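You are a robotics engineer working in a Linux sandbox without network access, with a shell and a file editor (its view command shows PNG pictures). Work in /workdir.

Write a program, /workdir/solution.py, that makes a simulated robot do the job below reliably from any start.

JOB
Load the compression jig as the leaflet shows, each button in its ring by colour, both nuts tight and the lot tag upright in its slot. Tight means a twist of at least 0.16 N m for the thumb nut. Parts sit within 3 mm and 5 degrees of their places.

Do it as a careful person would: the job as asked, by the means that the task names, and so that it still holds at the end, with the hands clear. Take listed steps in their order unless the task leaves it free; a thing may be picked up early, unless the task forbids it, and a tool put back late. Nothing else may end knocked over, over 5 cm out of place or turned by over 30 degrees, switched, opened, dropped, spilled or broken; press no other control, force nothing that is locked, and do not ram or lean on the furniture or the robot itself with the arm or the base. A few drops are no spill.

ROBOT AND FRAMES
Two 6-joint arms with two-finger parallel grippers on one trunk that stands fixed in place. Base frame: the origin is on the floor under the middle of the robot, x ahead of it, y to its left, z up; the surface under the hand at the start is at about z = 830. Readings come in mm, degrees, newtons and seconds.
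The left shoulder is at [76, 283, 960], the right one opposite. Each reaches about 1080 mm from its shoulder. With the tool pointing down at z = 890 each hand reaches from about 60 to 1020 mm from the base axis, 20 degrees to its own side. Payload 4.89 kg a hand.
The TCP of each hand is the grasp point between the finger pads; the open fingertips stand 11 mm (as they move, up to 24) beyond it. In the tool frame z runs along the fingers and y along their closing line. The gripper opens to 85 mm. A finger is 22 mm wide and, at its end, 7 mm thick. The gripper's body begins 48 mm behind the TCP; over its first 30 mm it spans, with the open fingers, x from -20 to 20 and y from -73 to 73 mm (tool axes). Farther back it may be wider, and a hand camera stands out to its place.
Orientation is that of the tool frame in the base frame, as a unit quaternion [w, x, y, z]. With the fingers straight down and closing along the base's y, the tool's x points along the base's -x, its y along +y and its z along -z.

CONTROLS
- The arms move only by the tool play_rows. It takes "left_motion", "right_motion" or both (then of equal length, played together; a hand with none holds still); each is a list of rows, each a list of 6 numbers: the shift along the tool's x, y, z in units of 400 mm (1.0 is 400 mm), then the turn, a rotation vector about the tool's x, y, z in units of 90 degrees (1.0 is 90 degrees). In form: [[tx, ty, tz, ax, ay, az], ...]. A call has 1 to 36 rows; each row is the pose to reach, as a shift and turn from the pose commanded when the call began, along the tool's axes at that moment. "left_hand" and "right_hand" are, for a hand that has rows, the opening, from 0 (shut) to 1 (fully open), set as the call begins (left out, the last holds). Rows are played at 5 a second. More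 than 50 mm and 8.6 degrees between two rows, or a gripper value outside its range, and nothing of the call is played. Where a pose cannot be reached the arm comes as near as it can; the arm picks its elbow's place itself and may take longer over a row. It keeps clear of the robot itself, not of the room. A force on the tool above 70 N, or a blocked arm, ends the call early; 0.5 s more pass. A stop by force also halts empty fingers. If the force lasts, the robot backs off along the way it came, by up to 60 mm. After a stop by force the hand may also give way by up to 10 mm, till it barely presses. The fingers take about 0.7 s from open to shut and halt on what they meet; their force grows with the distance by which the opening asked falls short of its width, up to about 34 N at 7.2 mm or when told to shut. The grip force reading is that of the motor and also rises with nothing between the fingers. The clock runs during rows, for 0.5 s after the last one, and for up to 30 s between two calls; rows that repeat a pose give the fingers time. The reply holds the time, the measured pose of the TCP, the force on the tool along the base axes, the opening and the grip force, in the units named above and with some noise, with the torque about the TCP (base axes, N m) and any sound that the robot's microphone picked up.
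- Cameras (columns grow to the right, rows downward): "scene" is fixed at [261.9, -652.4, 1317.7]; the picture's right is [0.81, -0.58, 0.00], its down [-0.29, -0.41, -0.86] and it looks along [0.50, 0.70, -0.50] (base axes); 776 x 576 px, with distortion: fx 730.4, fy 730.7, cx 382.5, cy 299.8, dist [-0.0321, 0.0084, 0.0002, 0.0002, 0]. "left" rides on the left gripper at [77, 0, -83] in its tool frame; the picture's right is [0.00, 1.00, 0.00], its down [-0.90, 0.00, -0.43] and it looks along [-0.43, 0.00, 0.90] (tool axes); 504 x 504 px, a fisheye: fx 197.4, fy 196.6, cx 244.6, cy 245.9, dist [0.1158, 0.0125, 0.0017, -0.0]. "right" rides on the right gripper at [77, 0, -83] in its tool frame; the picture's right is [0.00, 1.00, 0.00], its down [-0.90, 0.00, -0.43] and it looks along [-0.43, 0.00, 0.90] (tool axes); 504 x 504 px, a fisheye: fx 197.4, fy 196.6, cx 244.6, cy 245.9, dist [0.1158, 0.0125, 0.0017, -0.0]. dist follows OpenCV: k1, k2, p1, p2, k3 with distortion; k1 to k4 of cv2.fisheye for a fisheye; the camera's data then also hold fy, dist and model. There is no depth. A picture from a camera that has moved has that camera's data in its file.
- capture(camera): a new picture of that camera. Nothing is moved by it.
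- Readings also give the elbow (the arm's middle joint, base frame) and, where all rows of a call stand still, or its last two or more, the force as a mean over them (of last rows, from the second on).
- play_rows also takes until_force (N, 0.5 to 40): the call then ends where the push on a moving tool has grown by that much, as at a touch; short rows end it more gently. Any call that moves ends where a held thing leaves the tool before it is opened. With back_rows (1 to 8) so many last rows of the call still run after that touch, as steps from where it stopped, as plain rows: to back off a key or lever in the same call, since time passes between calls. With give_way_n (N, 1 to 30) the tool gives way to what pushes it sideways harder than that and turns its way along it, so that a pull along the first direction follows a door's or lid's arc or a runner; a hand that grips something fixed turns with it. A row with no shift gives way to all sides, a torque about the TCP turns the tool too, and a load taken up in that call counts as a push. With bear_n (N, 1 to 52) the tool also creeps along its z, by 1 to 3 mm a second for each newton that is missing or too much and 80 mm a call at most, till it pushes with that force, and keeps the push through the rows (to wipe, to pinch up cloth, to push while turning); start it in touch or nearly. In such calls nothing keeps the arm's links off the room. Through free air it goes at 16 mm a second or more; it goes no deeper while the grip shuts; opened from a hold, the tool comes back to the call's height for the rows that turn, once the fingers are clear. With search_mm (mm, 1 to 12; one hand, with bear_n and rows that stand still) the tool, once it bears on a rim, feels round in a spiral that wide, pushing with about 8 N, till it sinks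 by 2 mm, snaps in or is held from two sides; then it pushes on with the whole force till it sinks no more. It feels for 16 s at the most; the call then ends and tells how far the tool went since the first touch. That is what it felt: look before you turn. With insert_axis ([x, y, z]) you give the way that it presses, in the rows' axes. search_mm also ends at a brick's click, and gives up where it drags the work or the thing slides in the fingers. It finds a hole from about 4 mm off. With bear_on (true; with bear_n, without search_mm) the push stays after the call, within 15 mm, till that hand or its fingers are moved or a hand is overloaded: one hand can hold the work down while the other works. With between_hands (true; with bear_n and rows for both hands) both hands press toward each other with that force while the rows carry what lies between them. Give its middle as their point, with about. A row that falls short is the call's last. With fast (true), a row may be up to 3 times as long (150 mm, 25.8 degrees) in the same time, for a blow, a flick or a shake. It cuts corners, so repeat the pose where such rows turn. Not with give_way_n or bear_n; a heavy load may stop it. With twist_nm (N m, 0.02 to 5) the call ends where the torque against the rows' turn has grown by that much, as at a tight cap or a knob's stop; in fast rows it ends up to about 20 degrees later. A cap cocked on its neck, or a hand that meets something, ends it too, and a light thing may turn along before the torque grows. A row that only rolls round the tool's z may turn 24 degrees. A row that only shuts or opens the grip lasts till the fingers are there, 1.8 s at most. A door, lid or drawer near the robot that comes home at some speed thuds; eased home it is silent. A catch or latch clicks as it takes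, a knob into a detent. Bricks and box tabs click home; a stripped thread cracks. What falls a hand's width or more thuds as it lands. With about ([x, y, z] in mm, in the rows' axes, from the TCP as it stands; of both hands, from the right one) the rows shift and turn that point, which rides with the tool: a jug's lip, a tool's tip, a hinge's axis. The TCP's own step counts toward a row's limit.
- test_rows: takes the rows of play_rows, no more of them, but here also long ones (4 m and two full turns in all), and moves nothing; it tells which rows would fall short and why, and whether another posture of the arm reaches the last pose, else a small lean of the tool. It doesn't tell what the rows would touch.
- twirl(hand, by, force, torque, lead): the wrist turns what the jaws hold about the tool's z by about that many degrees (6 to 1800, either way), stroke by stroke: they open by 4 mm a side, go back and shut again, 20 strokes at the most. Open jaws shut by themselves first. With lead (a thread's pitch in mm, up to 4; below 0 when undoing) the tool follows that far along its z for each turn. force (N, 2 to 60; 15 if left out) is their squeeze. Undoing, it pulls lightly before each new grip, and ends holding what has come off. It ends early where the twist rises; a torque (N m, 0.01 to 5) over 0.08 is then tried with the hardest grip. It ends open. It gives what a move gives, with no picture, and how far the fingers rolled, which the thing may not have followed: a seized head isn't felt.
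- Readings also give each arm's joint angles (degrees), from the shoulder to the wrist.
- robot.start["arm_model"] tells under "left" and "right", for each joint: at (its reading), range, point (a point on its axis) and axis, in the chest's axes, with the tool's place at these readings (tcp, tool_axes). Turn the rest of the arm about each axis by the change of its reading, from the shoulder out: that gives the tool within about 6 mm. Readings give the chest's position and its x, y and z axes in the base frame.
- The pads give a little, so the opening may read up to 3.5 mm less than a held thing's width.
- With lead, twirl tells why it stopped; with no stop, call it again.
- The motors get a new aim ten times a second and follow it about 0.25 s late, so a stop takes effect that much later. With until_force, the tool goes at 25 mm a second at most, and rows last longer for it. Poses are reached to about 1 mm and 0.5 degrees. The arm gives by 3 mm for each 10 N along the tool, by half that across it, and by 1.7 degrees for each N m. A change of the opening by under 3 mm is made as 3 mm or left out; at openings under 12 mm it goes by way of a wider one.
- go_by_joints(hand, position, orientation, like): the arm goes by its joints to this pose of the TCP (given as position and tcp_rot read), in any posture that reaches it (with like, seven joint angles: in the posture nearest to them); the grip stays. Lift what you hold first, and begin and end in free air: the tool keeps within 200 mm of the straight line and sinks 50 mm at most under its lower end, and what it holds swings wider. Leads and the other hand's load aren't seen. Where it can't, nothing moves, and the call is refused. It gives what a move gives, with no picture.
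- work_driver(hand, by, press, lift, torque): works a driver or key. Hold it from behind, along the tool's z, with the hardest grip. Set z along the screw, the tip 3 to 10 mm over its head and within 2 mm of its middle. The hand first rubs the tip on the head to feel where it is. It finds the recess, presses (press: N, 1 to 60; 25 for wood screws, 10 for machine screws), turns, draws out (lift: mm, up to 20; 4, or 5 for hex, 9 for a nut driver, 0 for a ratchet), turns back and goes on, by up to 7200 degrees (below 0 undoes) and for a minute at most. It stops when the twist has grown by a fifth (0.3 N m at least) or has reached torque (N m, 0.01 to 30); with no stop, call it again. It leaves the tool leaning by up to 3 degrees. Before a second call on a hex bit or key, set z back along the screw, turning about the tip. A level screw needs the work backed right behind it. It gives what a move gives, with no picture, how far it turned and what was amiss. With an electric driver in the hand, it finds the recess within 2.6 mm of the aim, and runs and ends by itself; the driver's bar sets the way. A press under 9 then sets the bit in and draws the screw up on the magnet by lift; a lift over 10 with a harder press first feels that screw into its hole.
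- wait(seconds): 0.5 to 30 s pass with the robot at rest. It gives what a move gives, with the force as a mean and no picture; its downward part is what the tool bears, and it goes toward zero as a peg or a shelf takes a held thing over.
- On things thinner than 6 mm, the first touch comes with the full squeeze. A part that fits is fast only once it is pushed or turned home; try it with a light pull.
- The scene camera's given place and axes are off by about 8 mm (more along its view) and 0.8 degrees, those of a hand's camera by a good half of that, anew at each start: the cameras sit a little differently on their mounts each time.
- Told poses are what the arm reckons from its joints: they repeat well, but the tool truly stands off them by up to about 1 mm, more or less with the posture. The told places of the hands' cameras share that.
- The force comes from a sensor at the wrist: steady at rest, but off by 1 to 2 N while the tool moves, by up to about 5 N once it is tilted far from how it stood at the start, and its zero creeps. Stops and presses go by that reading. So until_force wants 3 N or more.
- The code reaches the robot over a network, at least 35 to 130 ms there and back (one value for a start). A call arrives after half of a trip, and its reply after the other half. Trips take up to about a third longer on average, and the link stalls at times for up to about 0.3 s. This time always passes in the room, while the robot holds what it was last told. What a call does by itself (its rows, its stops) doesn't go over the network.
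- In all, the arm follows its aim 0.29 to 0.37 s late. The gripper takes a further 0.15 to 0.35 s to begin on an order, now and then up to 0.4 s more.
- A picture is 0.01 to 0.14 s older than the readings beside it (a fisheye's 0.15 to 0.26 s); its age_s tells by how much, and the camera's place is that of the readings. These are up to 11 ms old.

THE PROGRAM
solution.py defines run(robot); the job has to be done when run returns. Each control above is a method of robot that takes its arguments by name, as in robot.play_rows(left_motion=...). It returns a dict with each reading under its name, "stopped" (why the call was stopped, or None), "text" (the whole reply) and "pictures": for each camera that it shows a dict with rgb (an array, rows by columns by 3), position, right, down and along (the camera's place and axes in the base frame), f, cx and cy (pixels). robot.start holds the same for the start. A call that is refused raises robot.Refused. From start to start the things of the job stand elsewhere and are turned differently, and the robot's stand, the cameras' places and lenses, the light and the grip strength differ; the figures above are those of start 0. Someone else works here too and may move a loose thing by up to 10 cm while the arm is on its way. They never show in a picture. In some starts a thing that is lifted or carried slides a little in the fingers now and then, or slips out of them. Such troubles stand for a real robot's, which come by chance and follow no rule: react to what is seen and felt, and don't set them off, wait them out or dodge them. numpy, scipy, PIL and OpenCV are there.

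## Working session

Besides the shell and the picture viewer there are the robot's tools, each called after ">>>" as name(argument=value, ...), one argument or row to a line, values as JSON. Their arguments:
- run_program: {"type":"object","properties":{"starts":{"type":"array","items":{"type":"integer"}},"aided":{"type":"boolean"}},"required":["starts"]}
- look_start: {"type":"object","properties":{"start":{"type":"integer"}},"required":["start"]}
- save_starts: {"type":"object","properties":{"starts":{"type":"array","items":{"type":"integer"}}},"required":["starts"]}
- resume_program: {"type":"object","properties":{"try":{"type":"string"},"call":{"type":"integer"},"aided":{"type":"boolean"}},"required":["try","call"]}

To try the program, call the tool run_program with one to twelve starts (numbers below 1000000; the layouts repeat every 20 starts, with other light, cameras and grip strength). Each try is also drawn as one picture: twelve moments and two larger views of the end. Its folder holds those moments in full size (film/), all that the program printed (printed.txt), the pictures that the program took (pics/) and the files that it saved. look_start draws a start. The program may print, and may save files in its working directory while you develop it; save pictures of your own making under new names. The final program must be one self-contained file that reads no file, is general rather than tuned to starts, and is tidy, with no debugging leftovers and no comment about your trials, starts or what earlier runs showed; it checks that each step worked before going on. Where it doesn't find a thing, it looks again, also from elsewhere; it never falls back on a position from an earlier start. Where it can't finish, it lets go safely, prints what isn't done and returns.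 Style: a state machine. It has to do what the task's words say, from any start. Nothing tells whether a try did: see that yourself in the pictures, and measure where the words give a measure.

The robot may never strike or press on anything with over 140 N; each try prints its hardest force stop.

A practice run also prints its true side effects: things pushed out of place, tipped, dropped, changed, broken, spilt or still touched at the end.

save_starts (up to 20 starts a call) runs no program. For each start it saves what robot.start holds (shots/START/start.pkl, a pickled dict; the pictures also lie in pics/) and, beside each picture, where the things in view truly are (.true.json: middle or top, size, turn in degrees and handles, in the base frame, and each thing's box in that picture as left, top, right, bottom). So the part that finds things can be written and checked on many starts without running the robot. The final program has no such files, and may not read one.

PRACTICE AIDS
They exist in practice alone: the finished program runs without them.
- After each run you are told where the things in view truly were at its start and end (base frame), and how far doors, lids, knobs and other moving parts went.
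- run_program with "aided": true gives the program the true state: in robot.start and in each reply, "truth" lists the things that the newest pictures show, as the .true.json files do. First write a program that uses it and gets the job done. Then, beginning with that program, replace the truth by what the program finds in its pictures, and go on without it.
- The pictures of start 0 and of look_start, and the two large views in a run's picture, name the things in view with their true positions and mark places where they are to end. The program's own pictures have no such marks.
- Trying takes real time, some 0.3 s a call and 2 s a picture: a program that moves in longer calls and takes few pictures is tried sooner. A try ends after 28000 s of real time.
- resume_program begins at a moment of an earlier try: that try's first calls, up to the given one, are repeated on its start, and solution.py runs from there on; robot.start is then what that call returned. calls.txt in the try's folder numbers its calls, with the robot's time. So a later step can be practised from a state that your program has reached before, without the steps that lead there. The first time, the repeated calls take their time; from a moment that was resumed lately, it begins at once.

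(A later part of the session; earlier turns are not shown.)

```bash
cd /workdir; wc -l dev/src/*.py; cat dev/build.sh
```

```text
  119 dev/src/a_geometry.py
  143 dev/src/b_models.py
  234 dev/src/c_vision.py
   97 dev/src/d_find.py
  188 dev/src/e_round.py
  143 dev/src/f_bench.py
  140 dev/src/g_hand.py
  416 dev/src/h_job.py
 1480 total
#!/bin/bash
# build.sh -> solution.py with dev hooks; build.sh final -> without
cd /workdir/dev; cat src/*.py > sol.py
if [ "$1" = final ]; then cp sol.py ../solution.py; else cat sol.py hook.py > ../solution.py; fi
python -m pyflakes sol.py 2>/dev/null || python -c "import sol"
```

```bash
cd /workdir; cat dev/src/a_geometry.py dev/src/b_models.py
```

```text
"""Load the compression jig as its leaflet shows.

The program is a state machine (see Job). It surveys the bench with the hand
cameras, calibrates them on the engraved rings, and then takes each step of the
leaflet through FIND, PICK, CARRY, FIT and CHECK. Lengths are in mm and angles
in degrees, in the robot's base frame unless said otherwise.
"""
import functools
import itertools
from collections import Counter
from dataclasses import dataclass, field
from enum import Enum, auto

import cv2
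import numpy as np
from scipy.spatial.transform import Rotation

# Heights of the surfaces.
BENCH = 830.0
TRAY = BENCH + 8.0
BASE_TOP = BENCH + 18.0
SLOT_TOP = BENCH + 30.0
POST_TOP = BENCH + 71.0

# The jig, in its own frame: x along the rings, the slot at the (-x, -y) corner.
RING_PITCH = 36.0
RING_RADIUS = 15.85
POST_X = 66.0
SLOT_XY = (-62.0, -46.0)
THREAD_PITCH = 1.25
NUT_TRAVEL = 8.5  # from where a nut rests on its post down to the platen
NUT_TORQUE = 0.28  # N m; tight is 0.16 or more

FINGER_WIDTH = 22.0
YAW_LIMIT = 115.0
STEEP = 75.0  # a round part that tilts more than this stands on its edge

UP = np.array([0.0, 0.0, 1.0])


# ---------------------------------------------------------------- geometry

def unit(v):
    return v / (np.linalg.norm(v, axis=-1, keepdims=True) + 1e-12)


def turn(vector):
    """Rotation matrix of a rotation vector in degrees."""
    return Rotation.from_rotvec(np.asarray(vector, float), degrees=True).as_matrix()


def wrap(angle, period=360.0):
    return (angle + period / 2) % period - period / 2


def heading(angle):
    return np.array([np.cos(np.radians(angle)), np.sin(np.radians(angle)), 0.0])


def gap(a, b):
    """Distance of two points as seen from above."""
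    return float(np.hypot(a[0] - b[0], a[1] - b[1]))


class Pose:
    """A rigid frame: rotation R and origin p."""

    def __init__(self, p=(0, 0, 0), R=np.eye(3)):
        self.p = np.array(p, float)
        self.R = np.array(R, float)

    @staticmethod
    def level(x, y, z, yaw=0.0):
        return Pose((x, y, z), turn(UP * yaw))

    @staticmethod
    def downward(x, y, z, yaw=0.0):
        """The tool pointing down; at yaw 0 its camera is on the robot's side."""
        return Pose((x, y, z), turn(UP * yaw) @ np.diag([-1.0, 1.0, -1.0]))

    def __matmul__(self, other):
        return Pose(self.R @ other.p + self.p, self.R @ other.R)

    def inverse(self):
        return Pose(-self.R.T @ self.p, self.R.T)

    def apply(self, points):
        return np.asarray(points, float) @ self.R.T + self.p

    def local(self, points):
        return (np.asarray(points, float) - self.p) @ self.R

    def shifted(self, by):
        return Pose(self.p + by, self.R)

    def at_height(self, z):
        return Pose((self.p[0], self.p[1], z), self.R)

    def nudged(self, twist):
        """Shifted by twist[:3] and turned about its own origin by twist[3:]."""
        return Pose(self.p + twist[:3], turn(twist[3:]) @ self.R)

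    def twist_to(self, other):
        rotation = Rotation.from_matrix(other.R @ self.R.T)
        return np.r_[other.p - self.p, rotation.as_rotvec(degrees=True)]

    @property
    def yaw(self):
        return float(np.degrees(np.arctan2(-self.R[0, 1], self.R[1, 1])))

    @property
    def tilt(self):
        """The angle of the z axis from the vertical, up or down."""
        return float(np.degrees(np.arccos(min(1.0, abs(self.R[2, 2])))))


HALF_TURN = Pose.level(0, 0, 0, 180)


# ------------------------------------------------------------- part models

class Outline:
    """Points on a part's edges, in a frame at the middle of its top.

    facing holds two directions for each point: it shows to a camera on either
    side, or to any if both are zero. Line points lie on a thin dark line, all
    others on a step of colour.
    """

    def __init__(self, points, tangents, line=False, weight=1.0, facing=0.0):
        self.points = np.asarray(points, float)
        self.tangents = np.broadcast_to(tangents, self.points.shape)
        self.facing = np.broadcast_to(facing, (len(self.points), 2, 3))
        self.line = np.broadcast_to(line, len(self.points))
        self.weight = np.broadcast_to(weight, len(self.points))

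    def __add__(self, other):
        names = ("points", "tangents", "line", "weight", "facing")
        return Outline(*(np.concatenate([getattr(self, n), getattr(other, n)]) for n in names))


def circle(radius, count, x=0.0, z=0.0, side=False, end=0, **style):
    """A circle that shows from its side, from its upper (1) or lower (-1) end, or always."""
    angles = (np.arange(count) + 0.5) * 2 * np.pi / count
    outward = np.c_[np.cos(angles), np.sin(angles), np.zeros(count)]
    facing = np.stack(np.broadcast_arrays(outward * side, UP * end), 1)
    return Outline(radius * outward + (x, 0, z), np.cross(UP, outward), facing=facing, **style)


def polyline(corners, spacing, **style):
    points, tangents = [], []
    corners = np.asarray(corners, float)
    for a, b in zip(corners[:-1], corners[1:]):
        count = max(1, round(np.linalg.norm(b - a) / spacing))
        points.append(a + (np.arange(count)[:, None] + 0.5) / count * (b - a))
        tangents.append(np.tile(unit(b - a), (count, 1)))
    return Outline(np.concatenate(points), np.concatenate(tangents), **style)


def rectangle(half_x, half_y, spacing, middle=(0, 0, 0), **style):
    signs = np.array([(-1, -1, 0), (1, -1, 0), (1, 1, 0), (-1, 1, 0), (-1, -1, 0)])
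    return polyline(signs * (half_x, half_y, 0) + middle, spacing, **style)


@dataclass(frozen=True)
class Kind:
    """A kind of part. The fingers close on its width, down to a depth under its top.

    The rim is how far down from the top it has that width. A round part has a
    second outline for when it stands on its edge, with its y level.
    """
    name: str
    length: float
    width: float
    height: float
    rim: float
    depth: float = 0.0
    bore: float = 0.0
    outline: Outline = field(default=None, compare=False)
    on_edge: Outline = field(default=None, compare=False)

    @property
    def round(self):
        return self.length == self.width

    def outline_in(self, pose):
        return self.on_edge if self.round and pose.tilt > STEEP else self.outline


def wheel(radius, top, bottom):
    """The two rims of a cylinder that lies on its side, and its flanks as seen from above."""
    flanks = [polyline([(0, y, top), (0, y, bottom)], 1.5) for y in (-radius, radius)]
    return (circle(radius, 40, z=top, side=True, end=1) + circle(radius, 40, z=bottom, side=True, end=-1)
            + flanks[0] + flanks[1])


def round_kind(name, diameter, height, rim, depth, bevel, bore=0.0, hub=0.0):
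    outline = (circle(diameter / 2 - bevel, 40, side=True, end=1)
               + circle(diameter / 2 - 0.3, 40, z=0.3 - rim, side=True, end=-1, weight=0.4))
    if bore:
        outline += circle(bore / 2, 24, end=1) + circle(bore / 2, 24, z=-height, end=-1)
    on_edge = wheel(diameter / 2 - 0.2, -0.2, 0.2 - rim)
    if hub:
        outline += circle(hub / 2, 24, z=-height, end=-1, weight=0.4)
        on_edge += wheel(hub / 2, -rim, -height)
    return Kind(name, diameter, diameter, height, rim, depth, bore, outline, on_edge)


def tag_edges(side):
    """The tag's contour as seen from one side of it."""
    top = polyline([(-17, -side, 0), (17, -side, 0)], 1.5, facing=(0, 5 * side, 0.5))
    ends = [polyline([(x, 0, -2), (x, 0, -26)], 2, facing=(0, side, 0)) for x in (-18.4, 18.4)]
    return top + ends[0] + ends[1]


RINGS = (circle(RING_RADIUS, 40, x=-RING_PITCH, line=True) + circle(RING_RADIUS, 40, line=True)
         + circle(RING_RADIUS, 40, x=RING_PITCH, line=True))
BASE_EDGE = rectangle(89.2, 54.3, 5, weight=0.25)
SLOT_EDGE = rectangle(18.8, 3.2, 3, (*SLOT_XY, SLOT_TOP - BASE_TOP), weight=0.25)
PLATEN_EDGE = (rectangle(79.5, 24.6, 5, weight=0.25)
               + circle(5.0, 16, x=-POST_X, weight=0.5) + circle(5.0, 16, x=POST_X, weight=0.5))

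JIG = Kind("jig", 180, 110, 18, rim=18, outline=RINGS + BASE_EDGE)
LOADED_JIG = Kind("jig", 180, 110, 18, rim=18, outline=BASE_EDGE + SLOT_EDGE)
PLATEN = Kind("platen", 160, 50, 8, rim=8, depth=15, outline=RINGS + PLATEN_EDGE)
SPACER = round_kind("spacer", 20, 9.4, rim=9.4, depth=8, bevel=0.3, bore=9.3)
BUTTON = round_kind("button", 29, 12.5, rim=12.5, depth=11, bevel=0.25)
NUT = round_kind("thumb nut", 30, 16, rim=10.5, depth=11.5, bevel=0.8, bore=8.1, hub=14)
TAG = Kind("lot tag", 36, 2, 42, rim=15, depth=15, outline=tag_edges(1) + tag_edges(-1))
FALLEN_TAG = Kind("lot tag", 42, 36, 2, rim=2, depth=2, outline=rectangle(21, 18, 2))  # x toward its top


@dataclass(eq=False)
class Step:
    """A step of the leaflet: a part, and its seat's place and floor on the jig."""
    kind: Kind
    x: float
    y: float
    floor: float
    colour: str = None

    @property
    def seat(self):
        return Pose.level(self.x, self.y, self.floor + self.kind.height - BASE_TOP)

    def __str__(self):
        name = f"{self.colour} {self.kind.name}" if self.colour else self.kind.name
        return f"{name} at {self.x:+.0f} mm, {self.floor - BASE_TOP:.0f} mm over the base"


def leaflet():
    """The steps in their order; the colours run from the slot's end."""
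    steps, floor = [], BASE_TOP
    for colours in (("pink", "white", "blue"), ("red", "yellow", "green")):
        steps += [Step(SPACER, x, 0, floor) for x in (-POST_X, POST_X)]
        steps += [Step(BUTTON, RING_PITCH * (i - 1), 0, floor, colour) for i, colour in enumerate(colours)]
        steps.append(Step(PLATEN, 0, 0, floor + BUTTON.height))
        floor += BUTTON.height + PLATEN.height
    steps += [Step(NUT, x, 0, floor) for x in (-POST_X, POST_X)]
    return steps + [Step(TAG, *SLOT_XY, BASE_TOP)]
```

```bash
cd /workdir; cat dev/src/c_vision.py dev/src/d_find.py
```

```text
# ---------------------------------------------------------------- pictures

def finger_reach(opening):
    """How far the fingertips stand beyond the TCP at this opening."""
    return float(np.interp(opening, (0, 8, 20, 27, 36, 45, 60, 85),
                           (23.6, 24.0, 23.9, 23.5, 22.7, 21.4, 18.4, 10.5)))


def told_camera(picture):
    axes = np.array([picture["right"], picture["down"], picture["along"]], float).T
    return Pose(picture["position"], Rotation.from_matrix(axes).as_matrix())


def sample(image, pixels, mode=cv2.INTER_LINEAR):
    """The image's values at pixels, an array of shape (rows, columns, 2)."""
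    return cv2.remap(image, pixels.astype(np.float32), None, mode, borderMode=cv2.BORDER_REPLICATE)


def edge_field(image, softness):
    """Edge directions as doubled angles, of length near 1 on any clear edge."""
    smooth = cv2.GaussianBlur(image, (0, 0), 0.7)
    gx = cv2.Sobel(smooth, cv2.CV_32F, 1, 0) / 8
    gy = cv2.Sobel(smooth, cv2.CV_32F, 0, 1) / 8
    doubled = np.dstack([(gx * gx - gy * gy).mean(2), 2 * (gx * gy).mean(2)])
    size = np.linalg.norm(doubled, axis=2, keepdims=True) + 1e-6
    return doubled / size * np.sqrt(size) / (np.sqrt(size) + softness)


class Eye:
    """A hand camera: where it is told to sit on the tool, and where it does."""

    def __init__(self, tool, picture):
        self.told_mount = tool.inverse() @ told_camera(picture)
        self.mount = self.told_mount
        self.calibrated = False


class View:
    """One picture of a hand camera."""

    def __init__(self, eye, picture, position, opening):
        self.eye = eye
        self.opening = opening
        self.tool = Pose(position, told_camera(picture).R @ eye.told_mount.R.T)
        self.image = np.asarray(picture["rgb"], np.float32)
        self.focal = np.array([picture["f"], picture["fy"]], float)
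        self.centre = np.array([picture["cx"], picture["cy"]], float)
        self.lens = np.r_[np.asarray(picture["dist"], float)[::-1], 1.0]
        self.covers = []

    def edges(self):
        return edge_field(self.image, 4.0)

    def roughness(self):
        """Near 1 along edges, near 0 on plain surfaces and on their soft highlights."""
        band = abs(cv2.GaussianBlur(self.image, (0, 0), 1.2) - cv2.GaussianBlur(self.image, (0, 0), 2.5)).max(2)
        return cv2.dilate(band ** 2 / (band ** 2 + 5.0 ** 2), np.ones((3, 3), np.uint8))

    @property
    def camera(self):
        return self.tool @ self.eye.mount

    def project(self, points):
        q = self.camera.local(points)
        radius = np.hypot(q[..., 0], q[..., 1]) + 1e-9
        angle = np.arctan2(radius, q[..., 2])
        scale = angle * np.polyval(self.lens, angle ** 2) / radius
        return q[..., :2] * scale[..., None] * self.focal + self.centre

    def cover(self, pose, kind):
        """Note a part whose top hides what lies under it."""
        self.covers.append((pose, kind.length / 2 + 3, kind.width / 2 + 3))

    def shows(self, points):
        """Which points are in the picture, clear of the gripper and the covers."""
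        points = np.asarray(points, float)
        seen = unit(self.camera.local(points))[..., 2] > np.cos(np.radians(63))
        eye = self.eye.mount.p
        ray = self.tool.local(points) - eye
        run = np.maximum(-ray[..., 0], 1e-6)
        front = eye + ray * np.minimum((eye[0] - 13) / run, 1)[..., None]
        back = eye + ray * np.minimum((eye[0] + 12) / run, 1)[..., None]
        free = (front[..., 0] > 13.01) | (front[..., 2] > finger_reach(self.opening) + 2)
        between = (np.maximum(abs(front[..., 1]), abs(back[..., 1])) < self.opening / 2 - 0.5)
        seen &= free | (between & (front[..., 2] > -22))
        for pose, half_x, half_y in self.covers:
            eye, q = pose.local(self.camera.p), pose.local(points)
            hit = eye + (q - eye) * (eye[2] / (eye[2] - q[..., 2]))[..., None]
            seen &= (q[..., 2] > -1) | (abs(hit[..., 0]) > half_x) | (abs(hit[..., 1]) > half_y)
        return seen

    def colours(self, points):
        return sample(self.image, self.project(points)[None])[0]

    def plan(self, grid):
        """The picture as seen from straight above, on a grid of level points."""
        return sample(self.image, self.project(grid), cv2.INTER_CUBIC)

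    def draw(self, outline, pose):
        """The outline's visible points: their indices, pixels and normals."""
        points = pose.apply(outline.points)
        facing = ((outline.facing @ pose.R.T) * unit(self.camera.p - points)[:, None]).sum(2).max(1)
        index = np.flatnonzero(self.shows(points) & (facing >= 0.2 * outline.facing.any((1, 2))))
        pixels = self.project(points[index])
        along = unit(self.project(points[index] + 0.1 * outline.tangents[index] @ pose.R.T) - pixels)
        return index, pixels, np.c_[along[:, 1], -along[:, 0]]

    def match(self, outline, pose, shifts):
        """How well the outline lies on edges, for each of these shifts of its pose.

        All directions of edge count alike, so that a straight line is no match for a thin oval.
        """
        index, pixels, normals = self.draw(outline, pose)
        if len(index) < 12:
            return np.zeros(len(shifts))
        moved = self.project(pose.p + shifts) - self.project(pose.p)
        field = sample(self.edges, moved[:, None] + pixels)
        doubled = np.c_[normals[:, 0] ** 2 - normals[:, 1] ** 2, 2 * normals[:, 0] * normals[:, 1]]
        weight = outline.weight[index]
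        weight = weight / ((normals @ normals.T) ** 8 @ weight + 0.05 * weight.sum())
        return np.einsum("spk,pk->s", field, doubled * weight[:, None]) / weight.sum()

    def trace(self, outline, pose, reach):
        """Find the edge within reach pixels of each visible point of the outline."""
        index, pixels, normals = self.draw(outline, pose)
        if not len(index):
            return Marks(self, index, pixels, normals, np.zeros(0))
        offsets = np.arange(-reach - 1.75, reach + 1.76, 0.25)
        across = pixels[:, None] + offsets[None, :, None] * normals[:, None]
        aside = 0.7 * np.c_[-normals[:, 1], normals[:, 0]][:, None]
        profile = sum(sample(self.image, across + k * aside, cv2.INTER_CUBIC) for k in (-1, 0, 1)) / 3
        grey = profile.mean(2)
        before, after = grey[:, :-12], grey[:, 12:]
        dip = (before + after) / 2 - grey[:, 6:-6] - 0.3 * abs(before - after)
        step = np.sqrt(((profile[:, 9:-3] - profile[:, 3:-9]) ** 2).mean(2))
        response = np.where(outline.line[index, None], dip, step)
        offsets = offsets[6:-6]
        peak = (response[:, 1:-1] >= response[:, :-2]) & (response[:, 1:-1] >= response[:, 2:])
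        nearness = 1 / (1 + (offsets[1:-1] / reach) ** 2)
        best = (response[:, 1:-1] * peak * nearness).argmax(1)
        rows = np.arange(len(index))
        a, b, c = (response[rows, best + k] for k in range(3))
        offset = offsets[best + 1] + 0.25 * np.clip((a - c) / (2 * (a - 2 * b + c) - 1e-9), -1, 1)
        strength = np.where(peak[rows, best] & (b > 4), b / (abs(b) + 10), 0.0)
        return Marks(self, index, pixels + offset[:, None] * normals, normals, strength)


@dataclass
class Marks:
    """Where one view shows the edges of an outline."""
    view: View
    index: np.ndarray
    pixels: np.ndarray
    normals: np.ndarray
    strength: np.ndarray

    def misses(self, points):
        return ((self.view.project(points) - self.pixels) * self.normals).sum(1)


LOOSE = 50.0
LEVEL_PLAY = np.array([LOOSE, LOOSE, 0.01, 0.01, 0.01, LOOSE])
EDGE_NOISE = 0.4


def align(views, outline, pose, play, reaches=(3, 2, 1.5, 1.5), prior=None, eye=None):
    """Move the pose until the outline lies on the edges in all views.

    play is how far each of its six freedoms may stray from the prior pose.
    With an eye, that camera's mount is adjusted along with it.
    """
    prior = prior or pose
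    for reach in reaches:
        traced = [view.trace(outline, pose, reach) for view in views]
        for _ in range(3):
            stiffness = np.r_[1 / np.asarray(play, float) ** 2, np.full(6, 1e12)]
            strayed = np.r_[prior.twist_to(pose), np.zeros(6)]
            if eye:
                stiffness[6:] = 1 / np.array([8, 8, 8, 0.8, 0.8, 0.8]) ** 2
                strayed[6:] = eye.told_mount.twist_to(eye.mount)
            matrix, pull = np.diag(stiffness), -stiffness * strayed
            for marks in traced:
                points = pose.apply(outline.points[marks.index])
                miss = marks.misses(points)
                slope = np.stack([marks.misses(points + 0.01 * e) - miss for e in np.eye(3)], 1) / 0.01
                spin = np.radians(np.cross(points - pose.p, slope))
                swing = np.radians(np.cross(points - marks.view.camera.p, slope))
                axes = marks.view.tool.R
                jacobian = np.hstack([slope, spin, -slope @ axes, -swing @ axes])
                weight = marks.strength * outline.weight[marks.index] / EDGE_NOISE ** 2
                weight = weight / (1 + (miss / (0.3 * reach)) ** 2)
                matrix += jacobian.T @ (jacobian * weight[:, None])
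                pull -= jacobian.T @ (miss * weight)
            change = np.linalg.solve(matrix, pull)
            pose = pose.nudged(change[:6])
            if eye:
                eye.mount = eye.mount.nudged(change[6:])
    return pose


def support(views, outline, pose, within=0.8):
    """The share of the outline's visible points that lie on an edge."""
    found = visible = 0.0
    for view in views:
        marks = view.trace(outline, pose, 2)
        close = abs(marks.misses(pose.apply(outline.points[marks.index]))) < within
        found += outline.weight[marks.index] @ (close & (marks.strength > 0))
        visible += outline.weight[marks.index].sum()
    return found / max(visible, 0.15 * outline.weight.sum() * len(views), 1e-9)


def level_grid(middle, half_x, half_y, z, spacing=1.0):
    """Points on a level plane; x grows along the columns, y along the rows."""
    x, y = np.meshgrid(middle[0] + np.arange(-half_x, half_x + 0.01, spacing),
                       middle[1] + np.arange(-half_y, half_y + 0.01, spacing))
    return np.dstack([x, y, np.full_like(x, z)])


def peaks(response, least, apart):
    """Rows and columns of the local maxima, the highest first."""
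    top = cv2.dilate(response, np.ones((2 * apart + 1, 2 * apart + 1), np.uint8))
    places = np.argwhere((response >= top) & (response > least))
    return places[np.argsort(-response[places[:, 0], places[:, 1]])]


def annulus(radius, blur):
    """A ring-shaped kernel of sum 1, and the angle of each of its cells."""
    y, x = np.mgrid[-20:21, -20:21]
    ring = np.exp(-0.5 * ((np.hypot(x, y) - radius) / blur) ** 2)
    return (ring / ring.sum()).astype(np.float32), np.arctan2(y, x).astype(np.float32)


# ---------------------------------------------------------- finding things

@dataclass(eq=False)
class Sighting:
    """A part as it was seen, and how well its outline fitted. Only a button has a colour."""
    kind: Kind
    pose: Pose
    score: float
    colour: str = None

    @property
    def middle(self):
        """The middle of what the fingers close on."""
        return self.pose.apply((0, 0, -self.kind.rim / 2))

    def overlaps(self, point, margin=0.0):
        x, y, _ = self.pose.local((*point[:2], self.pose.p[2]))
        return abs(x) < self.kind.length / 2 + margin and abs(y) < self.kind.width / 2 + margin


def distinct(sightings, apart):
    """The best of the sightings at each place."""
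    ranked = sorted(sightings, key=lambda sighting: -sighting.score)
    return [a for i, a in enumerate(ranked) if all(gap(a.middle, b.middle) > apart for b in ranked[:i])]


def ring_rows(view, near=None):
    """Level poses at the middle of each row of three engraved rings, the clearest first."""
    kernel = annulus(RING_RADIUS, 0.9)[0] - annulus(RING_RADIUS - 4, 1.5)[0]
    rows = []
    for z in BASE_TOP + np.array([3, -8, 14, 25]):
        grid = level_grid(view.camera.p, 260, 300, z) if near is None else level_grid(near, 95, 95, z)
        grey = view.plan(grid).mean(2)
        dip = cv2.GaussianBlur(grey, (0, 0), 2.5) - cv2.GaussianBlur(grey, (0, 0), 0.8)
        dip = np.tanh(dip / 3) * view.shows(grid)
        response = cv2.filter2D(dip.astype(np.float32), -1, kernel)
        places = tuple(peaks(response, 0.22, 8)[:40].T)
        rings, clarity = grid[places], response[places]
        for m, middle in enumerate(rings):
            around = np.flatnonzero(abs(np.linalg.norm(rings - middle, axis=1) - RING_PITCH) < 3)
            for a, b in itertools.combinations(around, 2):
                if gap((rings[a] + rings[b]) / 2, middle) < 1.6:
                    along = rings[b] - rings[a]
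                    pose = Pose.level(*rings[[a, b, m]].mean(0), np.degrees(np.arctan2(along[1], along[0])))
                    rows.append(Sighting(PLATEN, pose, clarity[[a, b, m]].min()))
    return [row.pose for row in distinct(rows, 25)]


def face_slot(views, pose):
    """The jig's pose, turned half round if that brings the slot onto the dark block."""
    block = level_grid(SLOT_XY, 18, 4, 6, 2).reshape(-1, 3)
    options = (pose, pose @ HALF_TURN)
    shade = [np.median(np.vstack([view.colours(points)[view.shows(points)] for view in views]))
             for points in (option.apply(block) for option in options)]
    return options[int(np.argmin(shade))] if min(shade) < 0.8 * max(shade) else None


def ringed_parts(view):
    """The jig and the platens that a view shows."""
    found = []
    for row in ring_rows(view):
        pose = align([view], RINGS, row, (LOOSE, LOOSE, 10, 0.01, 0.01, LOOSE), (2, 1.5))
        options = []
        for kind, edge in ((JIG, BASE_EDGE), (PLATEN, PLATEN_EDGE)):
            fitted = align([view], kind.outline, pose, (LOOSE, LOOSE, 10, 0.5, 0.5, LOOSE), (2, 1.5))
            options.append((min(support([view], edge, fitted), support([view], RINGS, fitted)), kind, fitted))
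        certainty, kind, pose = max(options, key=lambda option: option[0])
        if certainty > 0.5 and abs(pose.p[2] - BASE_TOP) < 30:
            found.append(Sighting(kind, pose, certainty))
    return found


def calibrate(views, kind, pose):
    """Fit a hand camera's mount to its views of a ringed part; gives the part's pose."""
    eye = views[0].eye
    eye.mount = eye.told_mount
    matched = []
    for view in views:
        rows = [row for row in ring_rows(view, pose.p) if gap(row.p, pose.p) < 25]
        if rows:
            row = Pose.level(*rows[0].p, pose.yaw + wrap(rows[0].yaw - pose.yaw, 180))
            matched.append((view, align([view], RINGS, row, (LOOSE, LOOSE, 10, 0.01, 0.01, LOOSE))))
    if len(matched) < 3:
        return None

    # Each view alone puts the part elsewhere; a shift of the camera explains that.
    matrix = np.vstack([np.hstack([np.eye(3)[:, :2], -view.tool.R]) for view, _ in matched])
    target = np.concatenate([seen.p - UP * pose.p[2] for _, seen in matched])
    x, y, *shift = np.linalg.lstsq(matrix, target, rcond=None)[0]
    eye.mount = eye.mount.shifted(shift)
    pose = Pose.level(x, y, pose.p[2], np.median([seen.yaw - pose.yaw for _, seen in matched]) + pose.yaw)
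    pose = align(views, RINGS, pose, LEVEL_PLAY, (3, 2), eye=eye)
    pose = align(views, kind.outline, pose, LEVEL_PLAY, (2, 1.5, 1.5), eye=eye)
    eye.calibrated = support(views, RINGS, pose, within=0.5) > 0.6
    return pose if eye.calibrated else None
```

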